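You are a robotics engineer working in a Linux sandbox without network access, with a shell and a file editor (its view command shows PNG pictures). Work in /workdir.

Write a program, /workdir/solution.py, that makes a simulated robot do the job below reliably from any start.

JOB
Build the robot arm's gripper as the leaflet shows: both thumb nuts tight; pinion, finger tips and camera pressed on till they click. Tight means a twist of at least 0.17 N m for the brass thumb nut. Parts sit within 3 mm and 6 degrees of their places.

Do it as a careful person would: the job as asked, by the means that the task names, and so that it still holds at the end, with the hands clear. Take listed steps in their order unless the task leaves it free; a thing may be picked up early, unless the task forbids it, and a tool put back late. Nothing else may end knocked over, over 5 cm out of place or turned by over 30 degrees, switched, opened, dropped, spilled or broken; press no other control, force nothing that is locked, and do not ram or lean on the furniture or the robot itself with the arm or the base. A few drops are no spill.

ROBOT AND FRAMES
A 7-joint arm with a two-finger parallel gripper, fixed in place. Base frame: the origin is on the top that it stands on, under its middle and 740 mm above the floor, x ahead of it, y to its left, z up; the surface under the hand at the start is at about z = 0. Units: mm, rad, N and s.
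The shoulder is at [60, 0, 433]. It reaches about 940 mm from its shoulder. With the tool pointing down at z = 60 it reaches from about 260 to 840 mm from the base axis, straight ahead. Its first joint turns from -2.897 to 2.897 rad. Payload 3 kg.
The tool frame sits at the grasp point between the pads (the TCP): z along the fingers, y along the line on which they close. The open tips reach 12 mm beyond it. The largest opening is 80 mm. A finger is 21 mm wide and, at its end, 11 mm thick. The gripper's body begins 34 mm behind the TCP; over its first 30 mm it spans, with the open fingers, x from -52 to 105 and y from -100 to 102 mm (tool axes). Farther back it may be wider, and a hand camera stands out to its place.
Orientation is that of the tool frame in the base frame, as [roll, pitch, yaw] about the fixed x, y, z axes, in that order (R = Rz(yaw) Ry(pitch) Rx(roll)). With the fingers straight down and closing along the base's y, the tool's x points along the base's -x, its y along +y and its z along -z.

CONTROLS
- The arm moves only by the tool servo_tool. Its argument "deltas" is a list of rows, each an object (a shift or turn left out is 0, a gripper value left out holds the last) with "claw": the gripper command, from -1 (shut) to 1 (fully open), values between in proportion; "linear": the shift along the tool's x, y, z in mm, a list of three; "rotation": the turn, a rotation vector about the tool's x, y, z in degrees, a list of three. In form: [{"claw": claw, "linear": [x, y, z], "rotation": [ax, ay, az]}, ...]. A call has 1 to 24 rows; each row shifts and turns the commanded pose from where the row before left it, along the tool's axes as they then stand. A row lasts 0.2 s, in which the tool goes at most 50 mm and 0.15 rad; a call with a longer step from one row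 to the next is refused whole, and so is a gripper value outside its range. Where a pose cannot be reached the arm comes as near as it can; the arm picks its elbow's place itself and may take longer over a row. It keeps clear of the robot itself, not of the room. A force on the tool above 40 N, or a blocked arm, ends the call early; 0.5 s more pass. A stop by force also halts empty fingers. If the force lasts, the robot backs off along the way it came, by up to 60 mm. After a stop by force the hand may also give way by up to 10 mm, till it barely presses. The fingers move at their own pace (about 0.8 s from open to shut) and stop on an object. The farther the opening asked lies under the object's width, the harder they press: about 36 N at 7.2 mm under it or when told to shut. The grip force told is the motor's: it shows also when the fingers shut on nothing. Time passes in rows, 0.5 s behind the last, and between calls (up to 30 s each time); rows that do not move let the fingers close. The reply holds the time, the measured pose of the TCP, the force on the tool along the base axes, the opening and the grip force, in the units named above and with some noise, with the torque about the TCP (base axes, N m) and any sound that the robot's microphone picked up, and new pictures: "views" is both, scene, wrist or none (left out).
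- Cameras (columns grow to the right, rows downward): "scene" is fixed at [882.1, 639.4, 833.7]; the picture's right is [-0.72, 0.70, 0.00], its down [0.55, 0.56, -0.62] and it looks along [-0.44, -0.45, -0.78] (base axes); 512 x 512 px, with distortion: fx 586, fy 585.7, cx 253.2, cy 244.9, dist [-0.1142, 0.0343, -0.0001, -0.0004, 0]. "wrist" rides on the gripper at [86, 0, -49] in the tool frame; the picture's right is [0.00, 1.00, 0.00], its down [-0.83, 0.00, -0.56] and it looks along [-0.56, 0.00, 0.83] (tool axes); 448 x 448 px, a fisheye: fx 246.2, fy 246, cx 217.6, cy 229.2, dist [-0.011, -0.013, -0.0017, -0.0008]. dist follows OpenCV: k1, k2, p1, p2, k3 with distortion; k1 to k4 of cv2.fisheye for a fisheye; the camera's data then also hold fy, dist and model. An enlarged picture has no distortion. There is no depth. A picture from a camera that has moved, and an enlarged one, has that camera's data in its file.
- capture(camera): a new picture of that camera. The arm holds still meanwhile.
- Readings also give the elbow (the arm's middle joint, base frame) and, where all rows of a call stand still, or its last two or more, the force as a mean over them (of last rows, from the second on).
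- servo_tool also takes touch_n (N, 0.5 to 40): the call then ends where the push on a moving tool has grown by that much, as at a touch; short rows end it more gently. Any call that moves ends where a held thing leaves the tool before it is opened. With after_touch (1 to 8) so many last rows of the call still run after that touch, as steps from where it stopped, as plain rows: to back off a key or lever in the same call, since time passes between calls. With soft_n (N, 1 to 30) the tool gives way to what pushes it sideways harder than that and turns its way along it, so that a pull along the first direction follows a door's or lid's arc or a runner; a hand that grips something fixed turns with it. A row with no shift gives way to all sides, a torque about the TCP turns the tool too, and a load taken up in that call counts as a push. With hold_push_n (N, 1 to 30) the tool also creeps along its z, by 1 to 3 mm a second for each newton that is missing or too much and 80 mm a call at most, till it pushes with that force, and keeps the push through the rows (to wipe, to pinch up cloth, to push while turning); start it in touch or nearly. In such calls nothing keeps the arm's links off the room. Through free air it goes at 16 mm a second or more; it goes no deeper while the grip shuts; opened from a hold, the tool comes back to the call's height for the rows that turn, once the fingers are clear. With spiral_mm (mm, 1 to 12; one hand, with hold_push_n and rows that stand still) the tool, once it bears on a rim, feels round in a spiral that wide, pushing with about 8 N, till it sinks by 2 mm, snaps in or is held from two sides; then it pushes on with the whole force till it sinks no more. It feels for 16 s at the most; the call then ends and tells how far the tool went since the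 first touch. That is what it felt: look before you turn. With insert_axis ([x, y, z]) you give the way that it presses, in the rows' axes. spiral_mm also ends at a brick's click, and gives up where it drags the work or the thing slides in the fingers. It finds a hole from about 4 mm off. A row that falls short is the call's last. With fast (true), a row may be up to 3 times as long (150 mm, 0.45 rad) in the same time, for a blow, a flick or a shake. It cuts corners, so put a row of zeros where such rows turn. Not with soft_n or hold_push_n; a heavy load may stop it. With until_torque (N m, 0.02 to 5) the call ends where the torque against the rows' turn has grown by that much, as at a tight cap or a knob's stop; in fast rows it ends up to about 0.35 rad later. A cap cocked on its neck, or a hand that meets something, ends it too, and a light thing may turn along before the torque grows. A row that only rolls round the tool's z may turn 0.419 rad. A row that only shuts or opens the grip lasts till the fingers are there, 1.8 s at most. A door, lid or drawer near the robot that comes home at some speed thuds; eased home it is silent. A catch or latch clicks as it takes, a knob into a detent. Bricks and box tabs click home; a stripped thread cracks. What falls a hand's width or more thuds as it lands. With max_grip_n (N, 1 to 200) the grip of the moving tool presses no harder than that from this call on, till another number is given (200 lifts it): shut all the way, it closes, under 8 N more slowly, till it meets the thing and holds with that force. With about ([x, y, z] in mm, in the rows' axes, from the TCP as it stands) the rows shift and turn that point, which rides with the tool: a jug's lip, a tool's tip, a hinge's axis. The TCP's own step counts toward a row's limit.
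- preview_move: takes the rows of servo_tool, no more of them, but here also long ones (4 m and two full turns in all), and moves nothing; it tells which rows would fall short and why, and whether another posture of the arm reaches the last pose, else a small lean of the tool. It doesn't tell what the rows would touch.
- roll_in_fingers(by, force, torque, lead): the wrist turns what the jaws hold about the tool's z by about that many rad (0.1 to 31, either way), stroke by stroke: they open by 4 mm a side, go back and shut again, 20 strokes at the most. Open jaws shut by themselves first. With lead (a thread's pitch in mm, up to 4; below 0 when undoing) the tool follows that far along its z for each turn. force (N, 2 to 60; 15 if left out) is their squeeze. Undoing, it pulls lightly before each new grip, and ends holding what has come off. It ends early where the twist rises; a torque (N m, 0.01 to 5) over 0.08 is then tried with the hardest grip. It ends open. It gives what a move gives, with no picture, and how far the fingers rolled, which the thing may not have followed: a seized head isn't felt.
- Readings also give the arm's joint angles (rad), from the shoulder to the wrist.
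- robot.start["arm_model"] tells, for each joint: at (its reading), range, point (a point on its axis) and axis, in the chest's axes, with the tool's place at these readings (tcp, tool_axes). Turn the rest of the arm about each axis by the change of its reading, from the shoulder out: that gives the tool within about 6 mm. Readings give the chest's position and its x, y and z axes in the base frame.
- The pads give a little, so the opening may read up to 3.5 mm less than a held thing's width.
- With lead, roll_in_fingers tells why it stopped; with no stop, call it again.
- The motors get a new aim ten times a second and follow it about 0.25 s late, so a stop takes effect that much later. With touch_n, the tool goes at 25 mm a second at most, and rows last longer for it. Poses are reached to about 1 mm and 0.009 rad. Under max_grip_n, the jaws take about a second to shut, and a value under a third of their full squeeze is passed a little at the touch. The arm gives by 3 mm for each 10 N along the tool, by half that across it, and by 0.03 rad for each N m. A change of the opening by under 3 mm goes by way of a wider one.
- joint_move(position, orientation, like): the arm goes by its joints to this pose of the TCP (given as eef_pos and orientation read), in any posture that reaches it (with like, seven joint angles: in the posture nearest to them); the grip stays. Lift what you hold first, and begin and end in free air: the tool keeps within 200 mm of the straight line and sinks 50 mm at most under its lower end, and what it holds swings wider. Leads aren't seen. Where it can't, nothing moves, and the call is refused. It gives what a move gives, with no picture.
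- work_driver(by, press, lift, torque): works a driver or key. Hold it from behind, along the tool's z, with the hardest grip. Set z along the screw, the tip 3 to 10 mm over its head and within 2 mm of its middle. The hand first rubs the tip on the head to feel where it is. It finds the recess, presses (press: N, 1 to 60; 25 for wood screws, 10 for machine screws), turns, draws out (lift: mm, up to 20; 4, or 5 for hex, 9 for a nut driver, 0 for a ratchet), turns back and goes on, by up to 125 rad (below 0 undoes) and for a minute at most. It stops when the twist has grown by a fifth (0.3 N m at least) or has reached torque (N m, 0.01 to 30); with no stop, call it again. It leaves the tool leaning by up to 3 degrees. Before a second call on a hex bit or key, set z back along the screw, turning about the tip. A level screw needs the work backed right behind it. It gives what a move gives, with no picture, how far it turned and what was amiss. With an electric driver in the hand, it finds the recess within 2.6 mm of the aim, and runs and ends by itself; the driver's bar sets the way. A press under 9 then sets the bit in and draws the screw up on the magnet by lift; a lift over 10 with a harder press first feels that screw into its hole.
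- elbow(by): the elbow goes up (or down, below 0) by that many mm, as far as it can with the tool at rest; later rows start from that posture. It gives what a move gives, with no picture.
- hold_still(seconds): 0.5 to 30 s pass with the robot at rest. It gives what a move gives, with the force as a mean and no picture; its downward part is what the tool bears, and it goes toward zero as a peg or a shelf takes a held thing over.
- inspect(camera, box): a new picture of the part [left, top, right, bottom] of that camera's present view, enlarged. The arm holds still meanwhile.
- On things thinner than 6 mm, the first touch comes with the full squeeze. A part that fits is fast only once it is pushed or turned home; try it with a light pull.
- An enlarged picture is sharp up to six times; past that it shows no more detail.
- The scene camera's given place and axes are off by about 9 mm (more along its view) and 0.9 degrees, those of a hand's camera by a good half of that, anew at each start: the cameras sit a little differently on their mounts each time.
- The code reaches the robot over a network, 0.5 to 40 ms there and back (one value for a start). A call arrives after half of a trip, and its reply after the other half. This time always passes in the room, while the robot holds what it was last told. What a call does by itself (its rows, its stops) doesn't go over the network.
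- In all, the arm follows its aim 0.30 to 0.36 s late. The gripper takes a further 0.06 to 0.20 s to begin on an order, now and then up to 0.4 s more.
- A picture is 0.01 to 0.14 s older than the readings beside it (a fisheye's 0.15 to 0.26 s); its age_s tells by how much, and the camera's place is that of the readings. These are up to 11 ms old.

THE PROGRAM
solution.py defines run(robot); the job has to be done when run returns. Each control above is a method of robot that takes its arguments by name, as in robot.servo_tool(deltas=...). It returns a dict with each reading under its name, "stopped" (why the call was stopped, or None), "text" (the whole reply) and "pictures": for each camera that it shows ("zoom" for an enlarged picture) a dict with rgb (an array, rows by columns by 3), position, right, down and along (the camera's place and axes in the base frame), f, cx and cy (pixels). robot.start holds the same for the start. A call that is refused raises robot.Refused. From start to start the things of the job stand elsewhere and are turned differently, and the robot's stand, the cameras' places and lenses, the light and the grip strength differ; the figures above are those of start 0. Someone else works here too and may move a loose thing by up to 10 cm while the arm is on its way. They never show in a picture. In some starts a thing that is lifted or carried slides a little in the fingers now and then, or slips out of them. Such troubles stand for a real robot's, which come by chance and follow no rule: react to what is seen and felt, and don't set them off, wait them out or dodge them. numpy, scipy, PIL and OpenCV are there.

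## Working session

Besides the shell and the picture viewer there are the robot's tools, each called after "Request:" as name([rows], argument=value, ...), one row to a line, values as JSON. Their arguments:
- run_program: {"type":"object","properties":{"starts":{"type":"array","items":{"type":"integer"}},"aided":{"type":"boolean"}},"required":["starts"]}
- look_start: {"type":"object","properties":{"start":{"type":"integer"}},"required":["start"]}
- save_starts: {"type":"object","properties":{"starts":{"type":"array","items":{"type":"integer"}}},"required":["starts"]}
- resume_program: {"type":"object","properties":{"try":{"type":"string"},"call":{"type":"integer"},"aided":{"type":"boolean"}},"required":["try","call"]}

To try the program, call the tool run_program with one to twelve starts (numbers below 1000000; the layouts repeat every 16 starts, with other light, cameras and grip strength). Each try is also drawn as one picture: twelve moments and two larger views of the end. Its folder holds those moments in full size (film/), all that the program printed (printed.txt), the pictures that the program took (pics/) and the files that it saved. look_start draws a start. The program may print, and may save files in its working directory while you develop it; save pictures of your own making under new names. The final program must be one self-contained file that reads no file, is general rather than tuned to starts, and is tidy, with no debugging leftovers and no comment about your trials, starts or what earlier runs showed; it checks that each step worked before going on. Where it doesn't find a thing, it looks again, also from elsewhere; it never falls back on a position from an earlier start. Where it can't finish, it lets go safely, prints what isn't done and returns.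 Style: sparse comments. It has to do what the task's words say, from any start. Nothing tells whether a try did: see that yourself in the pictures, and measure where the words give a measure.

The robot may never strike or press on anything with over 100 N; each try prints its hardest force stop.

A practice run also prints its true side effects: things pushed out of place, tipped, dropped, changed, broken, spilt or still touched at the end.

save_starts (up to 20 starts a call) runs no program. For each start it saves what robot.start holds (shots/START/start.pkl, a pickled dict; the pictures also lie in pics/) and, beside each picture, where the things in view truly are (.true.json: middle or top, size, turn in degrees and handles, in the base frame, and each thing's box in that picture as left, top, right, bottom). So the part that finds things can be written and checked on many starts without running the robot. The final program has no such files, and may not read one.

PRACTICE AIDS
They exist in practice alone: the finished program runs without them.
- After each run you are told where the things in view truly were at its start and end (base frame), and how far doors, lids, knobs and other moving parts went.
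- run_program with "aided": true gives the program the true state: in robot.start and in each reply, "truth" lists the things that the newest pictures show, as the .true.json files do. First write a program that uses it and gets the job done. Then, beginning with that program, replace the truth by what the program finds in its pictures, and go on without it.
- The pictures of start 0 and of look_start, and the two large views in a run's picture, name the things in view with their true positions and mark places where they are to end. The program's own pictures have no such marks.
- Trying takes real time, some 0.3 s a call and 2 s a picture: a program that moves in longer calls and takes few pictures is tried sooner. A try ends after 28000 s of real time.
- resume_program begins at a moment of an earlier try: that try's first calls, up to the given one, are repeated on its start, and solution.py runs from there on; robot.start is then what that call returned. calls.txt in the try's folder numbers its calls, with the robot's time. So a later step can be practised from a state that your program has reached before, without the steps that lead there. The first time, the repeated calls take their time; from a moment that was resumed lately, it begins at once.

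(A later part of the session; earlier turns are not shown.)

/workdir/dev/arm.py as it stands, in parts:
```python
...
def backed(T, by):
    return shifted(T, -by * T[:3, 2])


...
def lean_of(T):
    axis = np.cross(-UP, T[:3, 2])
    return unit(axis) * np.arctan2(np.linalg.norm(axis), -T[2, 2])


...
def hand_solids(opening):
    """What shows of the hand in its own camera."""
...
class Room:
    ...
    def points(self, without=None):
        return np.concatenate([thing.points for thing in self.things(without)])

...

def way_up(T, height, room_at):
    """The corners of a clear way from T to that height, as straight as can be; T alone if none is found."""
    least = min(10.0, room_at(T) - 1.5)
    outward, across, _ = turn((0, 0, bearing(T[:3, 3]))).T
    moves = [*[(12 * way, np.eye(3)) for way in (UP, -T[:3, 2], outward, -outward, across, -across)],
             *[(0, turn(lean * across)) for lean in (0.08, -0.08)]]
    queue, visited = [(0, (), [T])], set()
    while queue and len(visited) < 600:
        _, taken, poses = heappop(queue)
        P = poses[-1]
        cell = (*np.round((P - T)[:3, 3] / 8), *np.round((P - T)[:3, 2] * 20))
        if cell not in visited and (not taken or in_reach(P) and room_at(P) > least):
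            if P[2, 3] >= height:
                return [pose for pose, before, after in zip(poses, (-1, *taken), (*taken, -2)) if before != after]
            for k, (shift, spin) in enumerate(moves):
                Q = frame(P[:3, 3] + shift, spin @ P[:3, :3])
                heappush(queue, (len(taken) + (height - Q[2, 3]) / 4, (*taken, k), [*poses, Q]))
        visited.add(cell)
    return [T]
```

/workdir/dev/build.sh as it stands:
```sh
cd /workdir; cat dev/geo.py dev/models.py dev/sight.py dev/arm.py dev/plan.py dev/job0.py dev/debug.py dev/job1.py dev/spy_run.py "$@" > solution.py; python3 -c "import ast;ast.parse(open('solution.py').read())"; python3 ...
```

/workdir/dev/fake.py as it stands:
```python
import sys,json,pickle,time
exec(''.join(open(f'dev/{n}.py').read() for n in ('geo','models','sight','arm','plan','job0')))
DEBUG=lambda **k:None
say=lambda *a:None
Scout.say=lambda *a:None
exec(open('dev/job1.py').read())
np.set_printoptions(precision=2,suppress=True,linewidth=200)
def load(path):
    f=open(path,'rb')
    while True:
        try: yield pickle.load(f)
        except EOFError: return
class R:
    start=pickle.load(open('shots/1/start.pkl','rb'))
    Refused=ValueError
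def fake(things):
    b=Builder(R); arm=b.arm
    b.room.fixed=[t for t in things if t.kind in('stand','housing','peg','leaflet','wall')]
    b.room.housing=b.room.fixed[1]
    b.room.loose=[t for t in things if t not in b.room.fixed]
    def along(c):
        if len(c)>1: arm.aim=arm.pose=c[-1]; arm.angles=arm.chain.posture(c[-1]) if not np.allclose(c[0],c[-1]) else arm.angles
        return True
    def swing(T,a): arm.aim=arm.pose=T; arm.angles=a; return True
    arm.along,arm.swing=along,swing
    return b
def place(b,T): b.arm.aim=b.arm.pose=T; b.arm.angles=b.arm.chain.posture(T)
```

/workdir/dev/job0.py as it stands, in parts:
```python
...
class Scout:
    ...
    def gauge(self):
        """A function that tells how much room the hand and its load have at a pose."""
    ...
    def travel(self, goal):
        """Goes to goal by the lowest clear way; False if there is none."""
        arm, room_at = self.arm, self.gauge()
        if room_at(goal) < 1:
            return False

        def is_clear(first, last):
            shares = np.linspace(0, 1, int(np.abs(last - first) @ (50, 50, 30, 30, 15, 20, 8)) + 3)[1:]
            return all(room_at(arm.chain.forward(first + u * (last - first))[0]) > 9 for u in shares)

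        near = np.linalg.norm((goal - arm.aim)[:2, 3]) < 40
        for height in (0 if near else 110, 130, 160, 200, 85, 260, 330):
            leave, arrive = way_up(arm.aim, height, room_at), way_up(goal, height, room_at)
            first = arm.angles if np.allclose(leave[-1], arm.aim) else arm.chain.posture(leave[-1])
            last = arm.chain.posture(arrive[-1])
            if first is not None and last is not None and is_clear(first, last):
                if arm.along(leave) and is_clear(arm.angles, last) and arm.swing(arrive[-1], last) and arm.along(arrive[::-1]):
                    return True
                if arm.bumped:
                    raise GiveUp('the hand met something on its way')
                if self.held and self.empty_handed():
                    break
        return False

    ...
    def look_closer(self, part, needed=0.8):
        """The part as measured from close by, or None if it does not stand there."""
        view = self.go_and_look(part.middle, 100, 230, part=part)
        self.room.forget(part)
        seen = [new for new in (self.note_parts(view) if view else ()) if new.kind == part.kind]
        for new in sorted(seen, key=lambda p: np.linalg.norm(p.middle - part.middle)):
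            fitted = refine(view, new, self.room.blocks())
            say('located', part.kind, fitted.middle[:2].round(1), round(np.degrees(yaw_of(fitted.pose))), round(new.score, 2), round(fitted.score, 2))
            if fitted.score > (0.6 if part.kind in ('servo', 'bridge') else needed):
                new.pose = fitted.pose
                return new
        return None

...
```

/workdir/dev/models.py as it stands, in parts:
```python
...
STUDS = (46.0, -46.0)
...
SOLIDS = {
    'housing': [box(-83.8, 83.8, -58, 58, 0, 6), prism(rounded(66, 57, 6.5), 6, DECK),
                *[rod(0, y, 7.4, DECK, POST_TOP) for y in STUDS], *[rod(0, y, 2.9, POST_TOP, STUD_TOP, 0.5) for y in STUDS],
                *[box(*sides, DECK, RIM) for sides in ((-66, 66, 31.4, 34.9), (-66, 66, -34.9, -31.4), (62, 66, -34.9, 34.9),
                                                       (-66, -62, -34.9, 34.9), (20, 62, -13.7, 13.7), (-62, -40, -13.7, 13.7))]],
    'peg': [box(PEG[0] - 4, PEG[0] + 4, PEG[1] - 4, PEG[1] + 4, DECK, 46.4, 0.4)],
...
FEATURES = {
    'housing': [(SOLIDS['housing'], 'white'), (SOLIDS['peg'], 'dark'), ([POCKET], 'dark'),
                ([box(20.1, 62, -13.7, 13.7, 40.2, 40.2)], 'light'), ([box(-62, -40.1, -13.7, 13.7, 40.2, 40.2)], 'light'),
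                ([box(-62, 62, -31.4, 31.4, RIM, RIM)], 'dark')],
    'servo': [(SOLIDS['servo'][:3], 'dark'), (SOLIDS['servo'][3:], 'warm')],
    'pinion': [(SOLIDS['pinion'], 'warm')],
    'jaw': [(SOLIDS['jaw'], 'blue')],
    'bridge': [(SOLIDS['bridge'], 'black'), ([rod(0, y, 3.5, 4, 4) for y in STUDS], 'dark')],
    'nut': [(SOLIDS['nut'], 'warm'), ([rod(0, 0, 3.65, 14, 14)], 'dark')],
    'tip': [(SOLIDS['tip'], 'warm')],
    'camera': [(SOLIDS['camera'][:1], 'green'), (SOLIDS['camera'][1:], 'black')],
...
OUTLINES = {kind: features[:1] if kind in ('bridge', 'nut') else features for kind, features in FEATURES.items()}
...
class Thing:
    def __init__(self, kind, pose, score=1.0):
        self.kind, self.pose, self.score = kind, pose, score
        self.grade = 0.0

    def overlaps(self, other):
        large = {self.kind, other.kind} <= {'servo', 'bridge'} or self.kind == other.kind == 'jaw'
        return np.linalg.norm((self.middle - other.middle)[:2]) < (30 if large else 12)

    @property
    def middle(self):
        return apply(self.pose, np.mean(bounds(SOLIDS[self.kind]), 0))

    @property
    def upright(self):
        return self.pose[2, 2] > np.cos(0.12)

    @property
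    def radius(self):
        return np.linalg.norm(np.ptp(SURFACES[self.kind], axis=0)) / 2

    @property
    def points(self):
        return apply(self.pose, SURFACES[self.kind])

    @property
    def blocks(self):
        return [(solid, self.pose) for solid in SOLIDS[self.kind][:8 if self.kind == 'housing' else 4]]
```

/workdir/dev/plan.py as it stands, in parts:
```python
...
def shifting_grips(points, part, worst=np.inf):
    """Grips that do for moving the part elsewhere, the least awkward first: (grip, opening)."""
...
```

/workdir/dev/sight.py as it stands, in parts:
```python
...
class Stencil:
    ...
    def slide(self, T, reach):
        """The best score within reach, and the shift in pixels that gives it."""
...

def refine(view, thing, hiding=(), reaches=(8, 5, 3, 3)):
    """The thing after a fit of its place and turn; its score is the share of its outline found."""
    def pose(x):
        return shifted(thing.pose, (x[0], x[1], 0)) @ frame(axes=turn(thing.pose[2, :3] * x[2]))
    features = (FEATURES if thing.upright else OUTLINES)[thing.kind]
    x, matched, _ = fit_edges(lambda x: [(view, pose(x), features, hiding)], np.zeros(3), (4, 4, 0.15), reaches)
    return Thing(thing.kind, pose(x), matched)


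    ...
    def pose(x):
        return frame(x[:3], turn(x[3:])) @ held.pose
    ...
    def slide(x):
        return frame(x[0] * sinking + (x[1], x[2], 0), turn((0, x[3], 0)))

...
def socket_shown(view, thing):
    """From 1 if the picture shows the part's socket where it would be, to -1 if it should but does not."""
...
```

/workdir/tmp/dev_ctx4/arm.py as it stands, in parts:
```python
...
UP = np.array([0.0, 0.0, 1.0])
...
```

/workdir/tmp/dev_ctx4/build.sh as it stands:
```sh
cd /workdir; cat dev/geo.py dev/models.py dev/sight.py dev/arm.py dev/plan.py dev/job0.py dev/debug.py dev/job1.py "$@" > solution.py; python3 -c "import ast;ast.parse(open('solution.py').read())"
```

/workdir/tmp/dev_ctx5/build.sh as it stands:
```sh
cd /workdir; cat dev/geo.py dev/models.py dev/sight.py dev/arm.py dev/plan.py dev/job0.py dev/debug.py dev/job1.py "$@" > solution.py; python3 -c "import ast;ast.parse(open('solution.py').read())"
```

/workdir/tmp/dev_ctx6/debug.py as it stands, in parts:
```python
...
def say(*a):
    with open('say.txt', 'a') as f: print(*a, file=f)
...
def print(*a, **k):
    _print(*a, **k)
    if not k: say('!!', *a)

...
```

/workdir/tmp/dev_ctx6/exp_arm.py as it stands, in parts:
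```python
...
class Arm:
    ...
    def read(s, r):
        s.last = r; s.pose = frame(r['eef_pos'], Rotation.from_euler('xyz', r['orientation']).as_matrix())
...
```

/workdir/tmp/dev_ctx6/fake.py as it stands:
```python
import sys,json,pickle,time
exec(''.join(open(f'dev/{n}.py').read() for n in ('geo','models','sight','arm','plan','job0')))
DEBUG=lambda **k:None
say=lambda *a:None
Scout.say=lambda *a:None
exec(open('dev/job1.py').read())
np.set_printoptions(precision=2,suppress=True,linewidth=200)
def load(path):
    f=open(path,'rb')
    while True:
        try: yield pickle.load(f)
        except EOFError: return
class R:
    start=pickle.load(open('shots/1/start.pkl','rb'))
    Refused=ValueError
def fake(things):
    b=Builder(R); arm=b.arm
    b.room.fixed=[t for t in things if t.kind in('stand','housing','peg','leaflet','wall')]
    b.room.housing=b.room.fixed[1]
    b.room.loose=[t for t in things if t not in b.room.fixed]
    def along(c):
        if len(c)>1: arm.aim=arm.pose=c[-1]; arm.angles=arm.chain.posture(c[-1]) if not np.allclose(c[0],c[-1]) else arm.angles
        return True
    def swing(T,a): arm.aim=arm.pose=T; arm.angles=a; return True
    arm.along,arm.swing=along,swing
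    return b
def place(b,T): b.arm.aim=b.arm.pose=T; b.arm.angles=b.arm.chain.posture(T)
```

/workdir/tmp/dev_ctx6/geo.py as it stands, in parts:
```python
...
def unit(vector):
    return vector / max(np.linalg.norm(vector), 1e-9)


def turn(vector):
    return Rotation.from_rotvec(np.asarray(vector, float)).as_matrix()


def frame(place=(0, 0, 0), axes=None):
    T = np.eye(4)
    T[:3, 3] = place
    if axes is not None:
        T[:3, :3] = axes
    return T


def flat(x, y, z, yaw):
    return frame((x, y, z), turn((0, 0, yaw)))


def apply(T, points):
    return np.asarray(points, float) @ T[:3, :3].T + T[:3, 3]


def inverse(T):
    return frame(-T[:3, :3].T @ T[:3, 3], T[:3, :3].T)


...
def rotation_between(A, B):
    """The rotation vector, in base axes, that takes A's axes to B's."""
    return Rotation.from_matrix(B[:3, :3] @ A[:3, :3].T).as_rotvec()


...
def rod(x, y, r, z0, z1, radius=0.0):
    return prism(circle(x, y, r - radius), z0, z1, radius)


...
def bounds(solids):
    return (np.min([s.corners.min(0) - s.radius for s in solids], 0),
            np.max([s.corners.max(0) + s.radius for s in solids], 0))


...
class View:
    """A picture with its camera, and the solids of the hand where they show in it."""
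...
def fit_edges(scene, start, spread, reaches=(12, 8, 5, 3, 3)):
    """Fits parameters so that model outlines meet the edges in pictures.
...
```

View /workdir/runs/041_start47/film.png

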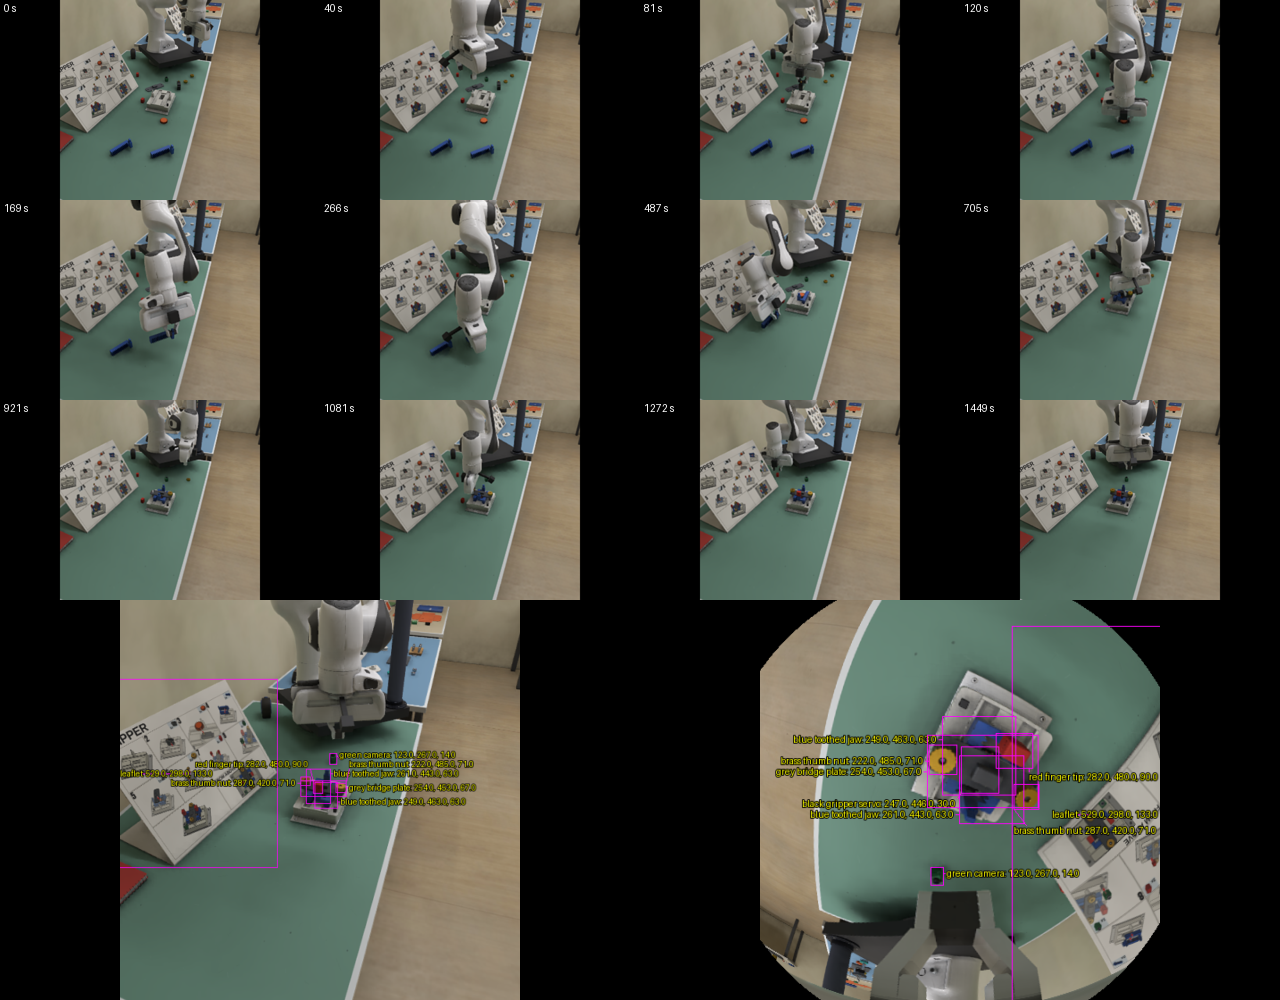

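```bash
cd /workdir && cat > tmp/v47.py <<'E'
exec(open('dev/fake.py').read())
def V(d):
    v=View(d['picture']); v.pose=d['pose']; v.tool=d['tool']; v.hand=[(s,v.tool) for s in hand_solids(d['width'] or 80)]; return v
L=list(load('runs/041_start47/log.pkl'))
tiles=[]
for i,e in enumerate(L):
    if 'examine' in e and e['part'][0]=='nut':
        tiles+=[cv2.resize(V(d).rgb,(330,330)) for d in e['examine']]
        if 'options' in L[i+1]: print([(round(o[2],2),o[1][:3,2].round(2)) for o in L[i+1]['options']])
        if 'survey' in L[i-1]: tiles.append(cv2.resize(V(L[i-1]['survey']).rgb,(330,330)))
sv=[e for e in L if 'survey' in e and any(p[0]=='tip' and abs(p[1][0,3]-354)<6 and abs(p[1][1,3]-115)<6 for p in e['parts'])]
tiles+=[cv2.resize(V(e['survey']).rgb,(330,330)) for e in sv[:2]]
tiles+=[np.zeros_like(tiles[0])]*(-len(tiles)%4)
cv2.imwrite('tmp/v.png',np.vstack([np.hstack(tiles[k:k+4]) for k in range(0,len(tiles),4)])[...,::-1])
E
python3 tmp/v47.py; for s in 49 45 40; do echo == $s; grep -E "tight|SLID|DROP|SPIRAL|missed|!!|examined|leaflet|calib" runs/041_start$s/say.txt | cut -c1-170; done
```

```text
[(np.float64(0.83), array([-0.04, -0.15, -0.99])), (np.float64(0.81), array([-0.32,  0.44, -0.84])), (np.float64(0.83), array([-0.72, -0.24, -0.65])), (np.float64(0.78), array([ 0.42,  0.42, -0.81])), (np.float64(0.86), array([-0.  ,  0.15,  0.99])), (np.float64(0.82), array([ 0.36, -0.38,  0.85])), (np.float64(0.79), array([0.71, 0.31, 0.63])), (np.float64(0.85), array([ 0.01, -0.2 , -0.98]))]
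[(np.float64(0.9), array([-0.02,  0.09, -1.  ])), (np.float64(0.9), array([ 0.  , -0.1 ,  0.99])), (np.float64(0.83), array([-0.47, -0.41, -0.78])), (np.float64(0.82), array([ 0.37, -0.54, -0.76])), (np.float64(0.8), array([0.24, 0.34, 0.91])), (np.float64(0.82), array([ 0.36, -0.53, -0.77]))]
== 49
calibration [449.976 189.905  -0.607   0.003  -0.612   3.112  -1.412  -0.008  -0.005  -0.009] 0.9176987614862165
leaflet [ 432. -115.   -1.] -2.9
slide [0.  0.  2.6] [0.    0.024 0.   ] 3.5 0.48 0.84 ('true', array([ 0.5,  0. , -0.1]), 0) SLID
!! Thumb nut 1: the nut is not where it was seen.
tight 0.260 23.7 [0.14, 0.08, 0.09, 0.12, 0.14, 0.23, 0.23, 0.2, 0.19, 0.29, 0.3] 552.9 [ 0.1 45.9 78.3] F [-0.6  0.2  0.3] w 23.5
tight 0.233 23.9 [0.2, 0.2, 0.23, 0.22, 0.25, 0.15, 0.16, 0.11, 0.02, 0.11, 0.07, 0.18, 0.26, 0.2, 0.21, 0.21, 0.19, 0.02, 0.09, 0.11, 0.06, 0.07, 0.28, 0.26] 773.1 [  0.
!! The gripper is built.
== 45
calibration [ 396.051 -311.22    -0.134    2.357    2.264    0.397    8.479    0.003    0.008   -0.007] 0.9120370370370371
leaflet [558. -65.  -0.] 130.5
tight 0.240 26.6 [0.08, 0.16, 0.18, 0.22, 0.23, 0.15, 0.18, 0.25, 0.22, 0.15, 0.24, 0.16, 0.11, 0.12, 0.1, 0.14, 0.05, 0.25, 0.24, 0.23, 0.21, 0.22, 0.16, 0.12] 560.6 [ 0
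tight 0.270 27.1 [0.21, 0.13, 0.22, 0.21, 0.12, 0.09, 0.05, 0.09, 0.1, 0.12, 0.21, 0.27, 0.33] 796.5 [  0.2 -46.   77.5] F [ 0.  -0.9  0. ] w 23.5
!! The gripper is built.
== 40
calibration [500.09  190.075  -0.615   0.001   2.967   4.579   5.719   0.016   0.001   0.003] 0.9106123252608781
leaflet [ 541. -125.   -1.] 8.6
examined servo [553.1  80.2  23.1] up [0. 0. 1.] low -0.0 0.71 3 [('servo', [553.0, 80.0, 23.0], -129.0, 0)]
examined bridge nothing 1
examined bridge [274.1  79.8   8. ] up [0. 0. 1.] low -0.0 0.78 2 [('plate', [275.0, 79.0, 8.0], 119.0, 0)]
tight 0.253 27.0 [0.14, 0.17, 0.16, 0.08, 0.09, 0.05, 0.13, 0.2, 0.19, 0.25, 0.32] 685.3 [ 0.1 45.8 78.8] F [-0.6 -0.9 -1.3] w 23.2
tight 0.267 27.3 [0.14, 0.2, 0.13, 0.15, 0.06, 0.05, 0.1, 0.15, 0.23, 0.28, 0.29] 895.1 [  0.6 -46.2  78. ] F [ 0.  -0.2  0.6] w 23.9
!! The gripper is built.
```

View /workdir/tmp/v.png

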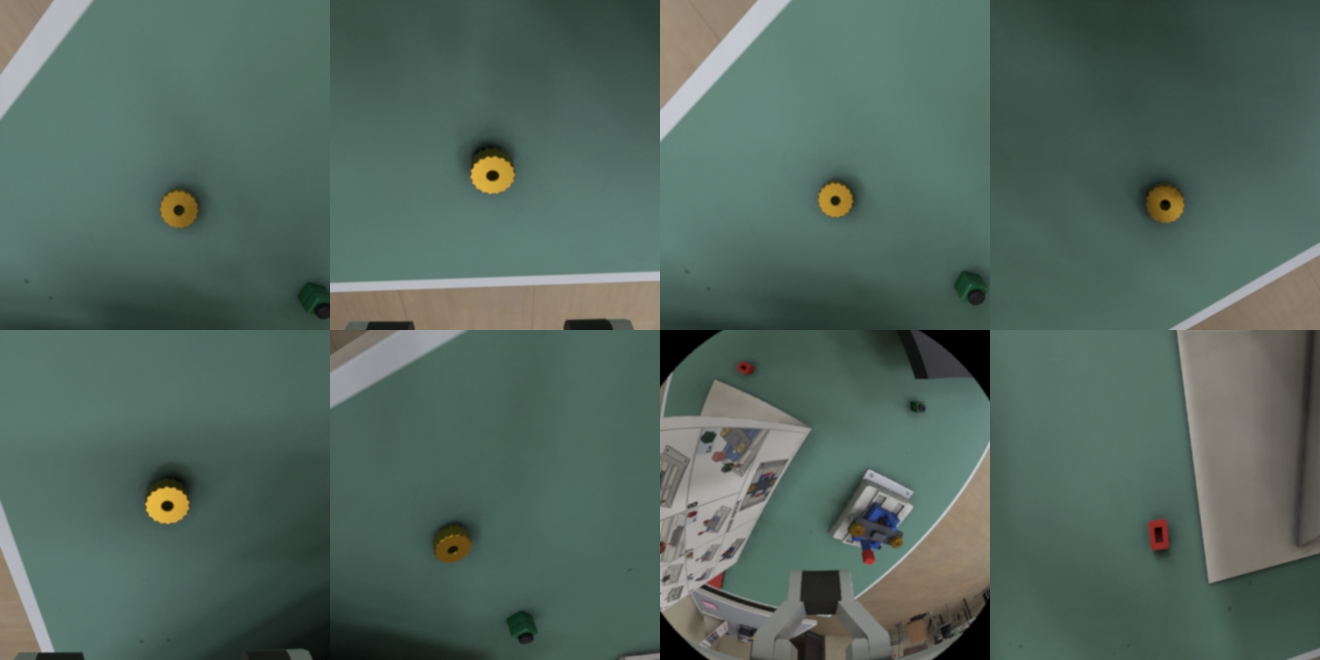

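```bash
cd /workdir && cat dev/t_exam2.py; cat > tmp/l15c.py <<'E'
exec(open('dev/fake.py').read())
LAY=pickle.load(open('dev/layouts.pkl','rb')); d=LAY[15]
housing=Thing('housing',d['H']); leaflet=Thing('leaflet',d['L']); stand=Thing('stand',np.eye(4))
back=apply(inverse(housing.pose),leaflet.pose[:3,3])[1]
wall=Thing('wall',housing.pose@flat(0,back,0,np.pi*(back>0)))
part=[Thing(*p) for p in d['parts'] if p[0]=='tip'][1]
b=fake([stand,housing,Thing('peg',housing.pose),leaflet,wall,part])
pts=b.room.points(without=part)
g,o=next(shifting_grips(pts,part))
T=part.pose@g.pose; B=backed(T,20); b.arm.width=20; b.room.loose=[]; b.held=Thing('tip',inverse(g.square))
for h in (110,130,160,200,260):
    t=time.time(); w=way_up(B,h,b.gauge()); print(h,round(time.time()-t,1),[(*P[:3,3].round().astype(int).tolist(),round(float(np.linalg.norm(lean_of(P))),2)) for P in w])
place(b,B); al=b.arm.along
b.arm.along=lambda c:(print([P[:3,3].round() for P in c[::max(len(c)-1,1)]]),al(c))[1]
print(b.travel(frame((220,330,45),T[:3,:3])))
E
python3 tmp/l15c.py
```

```text
import sys
sys.argv, args = sys.argv[:1], sys.argv[1:]
exec(open('dev/t_survey.py').read().split("if __name__")[0])
DEBUG = lambda **k: None
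recs = [d for path in args[0].split(',') for d in load(path) if 'examine' in d]
sel = [int(a) for a in args[1].split(',')] if len(args) > 1 else range(len(recs))
for i in sel:
    d = recs[i]; views = [view_of(v) for v in d['examine']]; part = Thing(*d['part']); t0 = time.time()
    f = find_lying(views, d['table'], part.kind, part.middle, [Thing(*t) for t in d['others']])
    t = sorted(d['truth'], key=lambda t: np.linalg.norm(np.array(t['centre']) - (f or part).middle))[:1]
    print(i, part.kind, f and (f.middle, f.pose[:3, 2], round(f.score, 2)), [(u['centre'], u['tilt']) for u in t], round(time.time() - t0, 1))
110 0.3 [(262, 133, 40, 0.1), (262, 133, 64, 0.1), (295, 83, 64, 0.1), (295, 83, 76, 0.1), (305, 90, 76, 0.1), (305, 90, 88, 0.1), (319, 70, 88, 0.1), (319, 70, 100, 0.1), (329, 76, 100, 0.1), (329, 76, 112, 0.1)]
130 0.3 [(262, 133, 40, 0.1), (262, 133, 64, 0.1), (295, 83, 64, 0.1), (295, 83, 76, 0.1), (305, 90, 76, 0.1), (305, 90, 88, 0.1), (319, 70, 88, 0.1), (319, 70, 100, 0.1), (329, 76, 100, 0.1), (329, 76, 124, 0.1), (335, 66, 124, 0.1), (345, 73, 124, 0.1), (345, 73, 136, 0.1)]
160 0.4 [(262, 133, 40, 0.1), (262, 133, 64, 0.1), (295, 83, 64, 0.1), (295, 83, 76, 0.1), (305, 90, 76, 0.1), (305, 90, 88, 0.1), (319, 70, 88, 0.1), (319, 70, 100, 0.1), (329, 76, 100, 0.1), (329, 76, 124, 0.1), (335, 66, 124, 0.1), (345, 73, 124, 0.1), (345, 73, 148, 0.1), (346, 75, 172, 0.1)]
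200 0.4 [(262, 133, 40, 0.1), (262, 133, 64, 0.1), (295, 83, 64, 0.1), (295, 83, 76, 0.1), (305, 90, 76, 0.1), (305, 90, 88, 0.1), (319, 70, 88, 0.1), (319, 70, 100, 0.1), (329, 76, 100, 0.1), (329, 76, 124, 0.1), (335, 66, 124, 0.1), (345, 73, 124, 0.1), (345, 73, 148, 0.1), (346, 75, 172, 0.1), (353, 65, 172, 0.1), (353, 65, 196, 0.1), (354, 66, 208, 0.1)]
260 0.4 [(262, 133, 40, 0.1), (262, 133, 64, 0.1), (295, 83, 64, 0.1), (295, 83, 76, 0.1), (305, 90, 76, 0.1), (305, 90, 88, 0.1), (319, 70, 88, 0.1), (319, 70, 100, 0.1), (329, 76, 100, 0.1), (329, 76, 124, 0.1), (335, 66, 124, 0.1), (345, 73, 124, 0.1), (345, 73, 148, 0.1), (346, 75, 172, 0.1), (353, 65, 172, 0.1), (353, 65, 196, 0.1), (354, 66, 208, 0.1), (364, 73, 208, 0.1), (364, 73, 268, 0.1)]
[array([262., 133.,  40.]), array([364.,  73., 340.])]
[array([220., 330., 333.]), array([220., 330.,  45.])]
True
```

```bash
cd /workdir && python3 - <<'E'
def sub(path,a,b):
    s=open(path).read(); assert s.count(a)==1,(path,a,s.count(a)); open(path,'w').write(s.replace(a,b))
sub('dev/arm.py','''def way_up(T, height, room_at):
    """The corners of a clear way from T to that height, as straight as can be; T alone if none is found."""''','''def way_up(T, height, room_at, toward):
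    """The corners of a clear way from T to that height, giving way toward a pose where it must; T alone if there is none."""''')
sub('dev/arm.py',"heappush(queue, (len(taken) + (height - Q[2, 3]) / 4, (*taken, k), [*poses, Q]))","""left = (height - Q[2, 3]) / 4 + np.linalg.norm((toward - Q)[:2, 3]) / 7
                heappush(queue, (len(taken) + left, (*taken, k), [*poses, Q]))""")
sub('dev/job0.py',"way_up(arm.aim, height, room_at), way_up(goal, height, room_at)","way_up(arm.aim, height, room_at, goal), way_up(goal, height, room_at, arm.aim)")
sub('tmp/l15c.py',"way_up(B,h,b.gauge())","way_up(B,h,b.gauge(),frame((220,330,45)))")
E
python3 tmp/l15c.py
```

```text
110 1.1 [(262, 133, 40, 0.1), (263, 134, 52, 0.1), (270, 124, 52, 0.1), (270, 124, 52, 0.04), (283, 104, 52, 0.04), (283, 104, 52, 0.1), (284, 106, 76, 0.1), (304, 76, 76, 0.1), (314, 83, 76, 0.1), (315, 85, 100, 0.1), (322, 75, 100, 0.1), (322, 76, 112, 0.1)]
130 1.1 [(262, 133, 40, 0.1), (263, 134, 52, 0.1), (270, 124, 52, 0.1), (270, 124, 52, 0.04), (283, 104, 52, 0.04), (283, 104, 52, 0.1), (284, 106, 76, 0.1), (304, 76, 76, 0.1), (314, 83, 76, 0.1), (314, 83, 100, 0.1), (320, 73, 100, 0.1), (330, 79, 100, 0.1), (332, 83, 136, 0.1)]
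160 1.2 [(262, 133, 40, 0.1), (263, 134, 52, 0.1), (270, 124, 52, 0.1), (270, 124, 52, 0.04), (283, 104, 52, 0.04), (283, 104, 52, 0.1), (284, 106, 76, 0.1), (304, 76, 76, 0.1), (314, 83, 76, 0.1), (314, 83, 100, 0.1), (320, 73, 100, 0.1), (330, 79, 100, 0.1), (332, 83, 136, 0.1), (339, 73, 136, 0.1), (340, 74, 147, 0.1), (346, 64, 147, 0.1), (347, 65, 159, 0.1), (357, 71, 159, 0.1), (357, 72, 171, 0.1)]
200 1.2 [(262, 133, 40, 0.1), (263, 134, 52, 0.1), (270, 124, 52, 0.1), (270, 124, 52, 0.04), (283, 104, 52, 0.04), (283, 104, 52, 0.1), (284, 106, 76, 0.1), (304, 76, 76, 0.1), (314, 83, 76, 0.1), (314, 83, 100, 0.1), (320, 73, 100, 0.1), (330, 79, 100, 0.1), (332, 83, 136, 0.1), (339, 73, 136, 0.1), (340, 74, 147, 0.1), (346, 64, 147, 0.1), (347, 65, 159, 0.1), (357, 71, 159, 0.1), (359, 75, 207, 0.1)]
260 1.2 [(262, 133, 40, 0.1), (263, 134, 52, 0.1), (270, 124, 52, 0.1), (270, 124, 52, 0.04), (283, 104, 52, 0.04), (283, 104, 52, 0.1), (284, 106, 76, 0.1), (304, 76, 76, 0.1), (314, 83, 76, 0.1), (314, 83, 100, 0.1), (320, 73, 100, 0.1), (330, 79, 100, 0.1), (332, 83, 136, 0.1), (339, 73, 136, 0.1), (340, 74, 147, 0.1), (346, 64, 147, 0.1), (347, 65, 159, 0.1), (357, 71, 159, 0.1), (362, 80, 267, 0.1)]
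[array([262., 133.,  40.]), array([366.,  87., 339.])]
[array([220., 330., 333.]), array([220., 330.,  45.])]
True
```

```bash
cd /workdir && python3 - <<'E'
def sub(path,a,b):
    s=open(path).read(); assert s.count(a)==1,(path,a,s.count(a)); open(path,'w').write(s.replace(a,b))
sub('dev/arm.py',"*[(0, turn(lean * across)) for lean in (0.08, -0.08)]]","*[(0, turn(way)) for way in (0.08 * across, -0.08 * across, 0.15 * UP, -0.15 * UP)]]")
sub('dev/arm.py',"*np.round((P - T)[:3, 2] * 20))","*np.round(rotation_between(T, P) * 15))")
sub('dev/arm.py',"len(visited) < 600","len(visited) < 1000")
E
python3 tmp/l15c.py
```

```text
110 0.1 [(262, 133, 40, 0.1), (264, 135, 64, 0.1), (264, 135, 64, 0.1), (264, 136, 76, 0.1), (251, 156, 76, 0.1), (251, 156, 76, 0.1), (231, 186, 76, 0.1), (232, 188, 88, 0.1), (219, 208, 88, 0.1), (219, 209, 100, 0.1), (206, 229, 100, 0.1), (207, 230, 112, 0.1)]
130 0.2 [(262, 133, 40, 0.1), (264, 135, 64, 0.1), (264, 135, 64, 0.1), (264, 136, 76, 0.1), (251, 156, 76, 0.1), (251, 156, 76, 0.1), (231, 186, 76, 0.1), (232, 188, 88, 0.1), (219, 208, 88, 0.1), (219, 209, 100, 0.1), (206, 229, 100, 0.1), (207, 230, 112, 0.1), (200, 240, 112, 0.1), (201, 241, 123, 0.1), (211, 247, 123, 0.1), (211, 248, 135, 0.1)]
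160 0.2 [(262, 133, 40, 0.1), (264, 135, 64, 0.1), (264, 135, 64, 0.1), (264, 136, 76, 0.1), (251, 156, 76, 0.1), (251, 156, 76, 0.1), (231, 186, 76, 0.1), (232, 188, 88, 0.1), (219, 208, 88, 0.1), (219, 209, 100, 0.1), (206, 229, 100, 0.1), (207, 230, 112, 0.1), (200, 240, 112, 0.1), (201, 241, 123, 0.1), (211, 247, 123, 0.1), (213, 251, 171, 0.1)]
200 0.2 [(262, 133, 40, 0.1), (264, 135, 64, 0.1), (264, 135, 64, 0.1), (264, 136, 76, 0.1), (251, 156, 76, 0.1), (251, 156, 76, 0.1), (231, 186, 76, 0.1), (232, 188, 88, 0.1), (219, 208, 88, 0.1), (219, 209, 100, 0.1), (206, 229, 100, 0.1), (207, 230, 112, 0.1), (200, 240, 112, 0.1), (201, 241, 123, 0.1), (211, 247, 123, 0.1), (215, 255, 207, 0.1)]
260 0.2 [(262, 133, 40, 0.1), (264, 135, 64, 0.1), (264, 135, 64, 0.1), (264, 136, 76, 0.1), (251, 156, 76, 0.1), (251, 156, 76, 0.1), (231, 186, 76, 0.1), (232, 188, 88, 0.1), (219, 208, 88, 0.1), (219, 209, 100, 0.1), (206, 229, 100, 0.1), (207, 230, 112, 0.1), (200, 240, 112, 0.1), (201, 241, 123, 0.1), (211, 247, 123, 0.1), (218, 260, 267, 0.1)]
[array([262., 133.,  40.]), array([207., 230., 112.])]
[array([220., 330., 117.]), array([220., 330.,  45.])]
True
```

```bash
cd /workdir && grep -n "FEATURES\|OUTLINES\|SOCKETS" dev/{geo,models,sight,arm,plan,job0,job1}.py; ls runs/*/log.pkl | tail -22 | tr '\n' ' '; export OMP_NUM_THREADS=1; python3 dev/t_exam2.py runs/041_start47/log.pkl,runs/038_start36/log.pkl,runs/037_start0/log.pkl 2>&1 | sed 's/np.float64//g; s/array//g' | cut -c1-150
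```

```text
dev/models.py:47:FEATURES = {
dev/models.py:59:OUTLINES = {kind: features[:1] if kind in ('bridge', 'nut') else features for kind, features in FEATURES.items()}
dev/models.py:60:SOCKETS = {'tip': (2.9, 5, 0), 'pinion': (3, 3, 1)}
dev/sight.py:123:    features = (FEATURES if thing.upright else OUTLINES)[thing.kind]
dev/sight.py:132:    x, matched, _ = fit_edges(lambda x: [(view, view.tool @ pose(x), FEATURES[held.kind], ())], np.zeros(6), spread, (25, 16, 10, 6, 4, 3))
dev/sight.py:147:        x, matched, _ = fit_edges(lambda x: [(view, view.tool @ slide(x) @ held.pose, FEATURES[held.kind], ())],
dev/sight.py:226:    if thing.kind not in SOCKETS or -thing.pose[:3, 2] @ unit(view.pose[:3, 3] - thing.pose[:3, 3]) < 0.3:
dev/sight.py:228:    hx, hy, z = SOCKETS[thing.kind]
dev/sight.py:255:        x, matched, _ = fit_edges(lambda x: [(view, pose(x), OUTLINES[kind], hiding) for view in views], np.zeros(6),
dev/job0.py:140:            return [(view, flat(*x[:4]), FEATURES['housing'], ()) for view in views]
runs/025_start2/log.pkl runs/025_start7/log.pkl runs/026_start2/log.pkl runs/026_start7/log.pkl runs/027_start2/log.pkl runs/029_start2/log.pkl runs/029_start9/log.pkl runs/030_start9/log.pkl runs/031_start9/log.pkl runs/032_start9/log.pkl runs/033_start16/log.pkl runs/033_start21/log.pkl runs/033_start26/log.pkl runs/037_start0/log.pkl runs/038_start33/log.pkl runs/038_start35/log.pkl runs/038_start36/log.pkl runs/038_start38/log.pkl runs/041_start40/log.pkl runs/041_start45/log.pkl runs/041_start47/log.pkl runs/041_start49/log.pkl 0 jaw (([407.1, 633.1,  21.8]), ([ 0.5, -0. ,  0.8]), (0.85)) [([407.0, 633.0, 23.0], 31)] 34.0
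1 jaw (([372.8, 575.2,  28.4]), ([0., 0., 1.]), (0.84)) [([373.0, 575.0, 29.0], 0)] 34.7
2 jaw (([535.8, 660.4,  28.4]), ([0., 0., 1.]), (0.84)) [([536.0, 661.0, 29.0], 0)] 21.9
3 jaw (([504.4, 632.9,  21.8]), ([-0.1,  0.5,  0.9]), (0.71)) [([504.0, 633.0, 23.0], 31)] 34.7
4 jaw (([453.3, 522.8,  28.4]), ([0., 0., 1.]), (0.86)) [([453.0, 523.0, 29.0], 0)] 33.5
5 nut (([  1.2, 325.7,   9.2]), ([ 0. , -0.2, -1. ]), (0.85)) [([1.0, 325.0, 7.0], 0)] 8.4
6 nut (([  0.7, 325.4,   7. ]), ([0., 0., 1.]), (0.9)) [([1.0, 325.0, 7.0], 0)] 10.3
Traceback (most recent call last):
  File "/workdir/dev/t_exam2.py", line 9, in <module>
    f = find_lying(views, d['table'], part.kind, part.middle, [Thing(*t) for t in d['others']])
  File "<string>", line 701, in find_lying
  File "<string>", line 634, in lumps
ValueError: zero-size  to reduction operation minimum which has no identity
```

```bash
cd /workdir && python3 - <<'E'
def sub(path,a,b):
    s=open(path).read(); assert s.count(a)==1,(path,a,s.count(a)); open(path,'w').write(s.replace(a,b))
sub('dev/models.py',"""    'bridge': [(SOLIDS['bridge'], 'black'), ([rod(0, y, 3.5, 4, 4) for y in STUDS], 'dark')],
    'nut': [(SOLIDS['nut'], 'warm'), ([rod(0, 0, 3.65, 14, 14)], 'dark')],
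""","""    'bridge': [(SOLIDS['bridge'], 'black')],
    'nut': [(SOLIDS['nut'], 'warm')],
""")
sub('dev/models.py',"""OUTLINES = {kind: features[:1] if kind in ('bridge', 'nut') else features for kind, features in FEATURES.items()}
""","""# The mouths of through holes, underneath and on top.
HOLES = {'bridge': [[rod(0, y, 3.5, z, z) for y in STUDS] for z in (0, 4)], 'nut': [[rod(0, 0, 3.65, z, z)] for z in (0, 14)]}
""")
sub('dev/sight.py','''def refine(view, thing,''','''def facing(view, T):
    return T[:3, 2] @ unit(view.pose[:3, 3] - T[:3, 3])


def showing(view, kind, T, hiding=()):
    """The kind at T as fit_edges takes it, with the holes in the face that is turned to the camera."""
    side = facing(view, T)
    holes = [(HOLES[kind][int(side > 0)], 'dark')] if kind in HOLES and abs(side) > 0.25 else []
    return view, T, FEATURES[kind] + holes, hiding


def refine(view, thing,''')
sub('dev/sight.py','''    features = (FEATURES if thing.upright else OUTLINES)[thing.kind]
    x, matched, _ = fit_edges(lambda x: [(view, pose(x), features, hiding)],''','''    x, matched, _ = fit_edges(lambda x: [showing(view, thing.kind, pose(x), hiding)],''')
sub('dev/sight.py',"[(view, view.tool @ pose(x), FEATURES[held.kind], ())]","[showing(view, held.kind, view.tool @ pose(x))]")
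sub('dev/sight.py',"[(view, view.tool @ slide(x) @ held.pose, FEATURES[held.kind], ())]","[showing(view, held.kind, view.tool @ slide(x) @ held.pose)]")
sub('dev/sight.py',"-thing.pose[:3, 2] @ unit(view.pose[:3, 3] - thing.pose[:3, 3]) < 0.3","facing(view, thing.pose) > -0.3")
sub('dev/sight.py',"[(view, pose(x), OUTLINES[kind], hiding) for view in views]","[showing(view, kind, pose(x), hiding) for view in views]")
sub('dev/job0.py',"[(view, flat(*x[:4]), FEATURES['housing'], ()) for view in views]","[showing(view, 'housing', flat(*x[:4])) for view in views]")
sub('dev/t_exam2.py',"if 'examine' in d]","if 'examine' in d and len(d['examine'])>1 and (len(args)<2 or d['part'][0] in args[1])]")
sub('dev/t_exam2.py',"sel = [int(a) for a in args[1].split(',')] if len(args) > 1 else range(len(recs))","sel = range(len(recs))")
sub('dev/t_exam2.py',"DEBUG = lambda **k: None","DEBUG = lambda **k: print('   ',[(round(float(o.score),2),round(float(o.pose[2,2]),2),round(float(o.points[:,2].min()),1)) for o in k['options']])")
E
export OMP_NUM_THREADS=1; python3 dev/t_exam2.py runs/041_start47/log.pkl,runs/038_start36/log.pkl,runs/037_start0/log.pkl,runs/041_start40/log.pkl nut,bridge 2>&1 | sed 's/np.float64//g; s/array//g' | cut -c1-190
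```

```text
    [(0.79, -0.99, 2.2), (0.75, -0.84, -0.4), (0.78, -0.65, -3.0), (0.73, -0.81, -1.1), (0.86, 0.99, -1.4), (0.76, 0.85, -1.5), (0.74, 0.64, -1.9), (0.81, -0.98, 2.2)]
0 nut (([  1., 325.,   7.]), ([0., 0., 1.]), (0.86)) [([1.0, 325.0, 7.0], 0)] 8.8
    [(0.84, -0.99, 2.7), (0.91, 1.0, -1.2), (0.76, -0.78, -1.4), (0.76, -0.76, -2.3), (0.77, 0.92, -2.7), (0.76, -0.77, -2.2)]
1 nut (([  0.7, 325.4,   7. ]), ([0., 0., 1.]), (0.91)) [([1.0, 325.0, 7.0], 0)] 10.7
    [(0.83, -0.99, 3.5), (0.76, -0.81, 0.2), (0.9, 1.0, -0.1), (0.75, -0.79, -0.1), (0.73, 0.86, -1.1), (0.75, -0.8, -0.0), (0.72, 0.84, -0.6)]
2 nut (([216.2, 260. ,   7. ]), ([0., 0., 1.]), (0.9)) [([217.0, 260.0, 7.0], 0)] 11.7
    [(0.73, -0.74, -1.1), (0.82, -0.99, 3.1), (0.74, 0.74, -1.4), (0.77, -0.94, 0.9), (0.91, 0.99, -0.5), (0.77, 0.83, -0.8), (0.74, -0.76, -1.0)]
3 nut (([353.9, 244.3,   7. ]), ([0., 0., 1.]), (0.91)) [([353.0, 244.0, 7.0], 0)] 11.1
    [(0.83, -0.99, 3.8), (0.75, -0.85, 0.2), (0.73, -0.84, 0.2), (0.9, 0.99, 0.0), (0.74, 0.81, -0.7), (0.74, 0.83, -0.6), (0.82, -0.99, 3.8), (0.83, -0.99, 3.7)]
4 nut (([674.5, 138.9,   7. ]), ([0., 0., 1.]), (0.9)) [([674.0, 139.0, 7.0], 0)] 12.5
    [(0.85, -0.0, 1.9), (0.67, 0.15, 2.5), (0.84, -0.01, 1.9), (0.86, -0.0, 1.9), (0.68, 0.01, 2.3), (0.68, 0.11, 2.1), (0.57, -0.61, 2.4), (0.51, 0.62, 5.5)]
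5 nut (([696.9,  -2.1,  12.1]), ([-0.,  1., -0.]), (0.86)) [([697.0, -2.0, 13.0], 90)] 12.0
    [(0.83, -1.0, 4.3), (0.72, -0.78, -0.8), (0.71, 0.87, -0.9), (0.88, 1.0, 0.1), (0.73, 0.78, -1.7), (0.73, -0.87, 1.0), (0.74, -0.75, -1.4)]
6 nut (([677. ,   0.6,   7. ]), ([0., 0., 1.]), (0.88)) [([677.0, 0.0, 7.0], 0)] 12.0
    [(0.56, -0.02, 0.9), (0.45, 0.03, 0.9), (0.56, -0.02, 0.8), (0.56, -0.02, 0.8), (0.44, 0.03, 1.0), (0.43, 0.03, 0.4), (0.55, 0.02, -1.2), (0.45, 0.03, 0.8)]
7 bridge (([204. , 274.7,  19.2]), ([ 1. , -0.1, -0. ]), (0.56)) [([204.0, 274.0, 19.0], 90)] 16.9
    [(0.87, 1.0, 2.1), (0.87, -1.0, -9.8), (0.87, 1.0, 2.1), (0.86, 1.0, 2.0), (0.49, -0.64, -1.9), (0.86, -1.0, -9.8), (0.49, 0.65, -2.1), (0.87, -1.0, -9.7)]
8 bridge (([174.6, 324.2,   8. ]), ([0., 0., 1.]), (0.87)) [([175.0, 324.0, 8.0], 0)] 18.6
    [(0.79, 1.0, -1.0), (0.79, -1.0, -12.9), (0.75, 1.0, -1.1), (0.75, -1.0, -12.0), (0.79, 1.0, -1.7), (0.78, -1.0, -12.8), (0.54, -0.79, -5.0), (0.74, 1.0, -1.3)]
9 bridge (([274.2,  79.2,   8. ]), ([0., 0., 1.]), (0.79)) [([275.0, 79.0, 8.0], 0)] 12.8
```

```bash
cd /workdir && python3 - <<'E'
def sub(path,a,b):
    s=open(path).read(); assert s.count(a)==1,(path,a,s.count(a)); open(path,'w').write(s.replace(a,b))
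sub('dev/models.py','''    @property
    def points(self):''','''    @property
    def overturned(self):
        height = sum(bounds(SOLIDS[self.kind]))[2]
        return Thing(self.kind, self.pose @ frame(height * UP, turn((np.pi, 0, 0))), self.score)

    @property
    def points(self):''')
sub('dev/job0.py','''                new.pose = fitted.pose
''','''                new.pose = (fitted.overturned if socket_shown(view, fitted.overturned) > 0.5 else fitted).pose
''')
sub('dev/job0.py','''            if fitted.score > (0.6 if part.kind in ('servo', 'bridge') else needed):''','''            if fitted.score > (0.6 if part.kind in ('servo', 'bridge', 'nut') else needed):''')
E
cat > tmp/sock.py <<'E'
exec(open('dev/fake.py').read())
import glob
def V(d):
    v=View(d['picture']); v.pose=d['pose']; v.tool=d['tool']; v.hand=[(s,v.tool) for s in hand_solids(d['width'] or 80)]; return v
out={'tip':[],'pinion':[]}
for r in sorted(glob.glob('runs/0[34]*/log.pkl')):
    for e in load(r):
        if 'survey' in e and not e['survey']['picture'].get('model'):
            v=V(e['survey'])
            for p in e['parts']:
                if p[0] in out:
                    f=refine(v,Thing(*p))
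                    if f.score>.65:
                        s=socket_shown(v,f.overturned); out[p[0]].append(round(float(s),1))
                        if s>0: print(r,p[0],f.middle,round(f.score,2),s)
for k,v in out.items(): print(k,len(v),sorted(v)[-12:])
E
python3 tmp/sock.py
```

```text
runs/041_start47/log.pkl tip [354.52 115.53  11.6 ] 1.0 1.0
runs/041_start47/log.pkl tip [354.48 115.93  11.6 ] 1.0 1.0
runs/041_start47/log.pkl tip [354.42 115.28  11.6 ] 1.0 1.0
tip 91 [-1.0, -1.0, -1.0, -1.0, -1.0, -1.0, -1.0, -1.0, -0.8, 1.0, 1.0, 1.0]
pinion 18 [-1.0, -1.0, -1.0, -1.0, -1.0, -1.0, -1.0, -1.0, -1.0, -1.0, -1.0, -1.0]
```

```bash
cd /workdir && sh dev/build.sh && OMP_NUM_THREADS=1 python3 dev/t_dry.py 0 0 15 13 && cat > dev/rep.sh <<'E'
cd /workdir; for d in runs/$1_*; do echo "== $d"; grep -E "tight|SLID|DROP|missed|!!|examined|SPIRAL" $d/say.txt | grep -v "is built" | sed -E 's/^(tight [0-9.]+ [0-9.]+).*/\1/; s/np.float64//g' | cut -c1-150; done
E
```

```text
15 0 ok 27 g15 ser pin jaw* jaw jaw* jaw bri nut nut tip* tip tip* tip cam* cam
13 0 ok 33 g15 ser pin* pin jaw* jaw jaw* jaw bri nut nut* nut tip* tip tip cam
```

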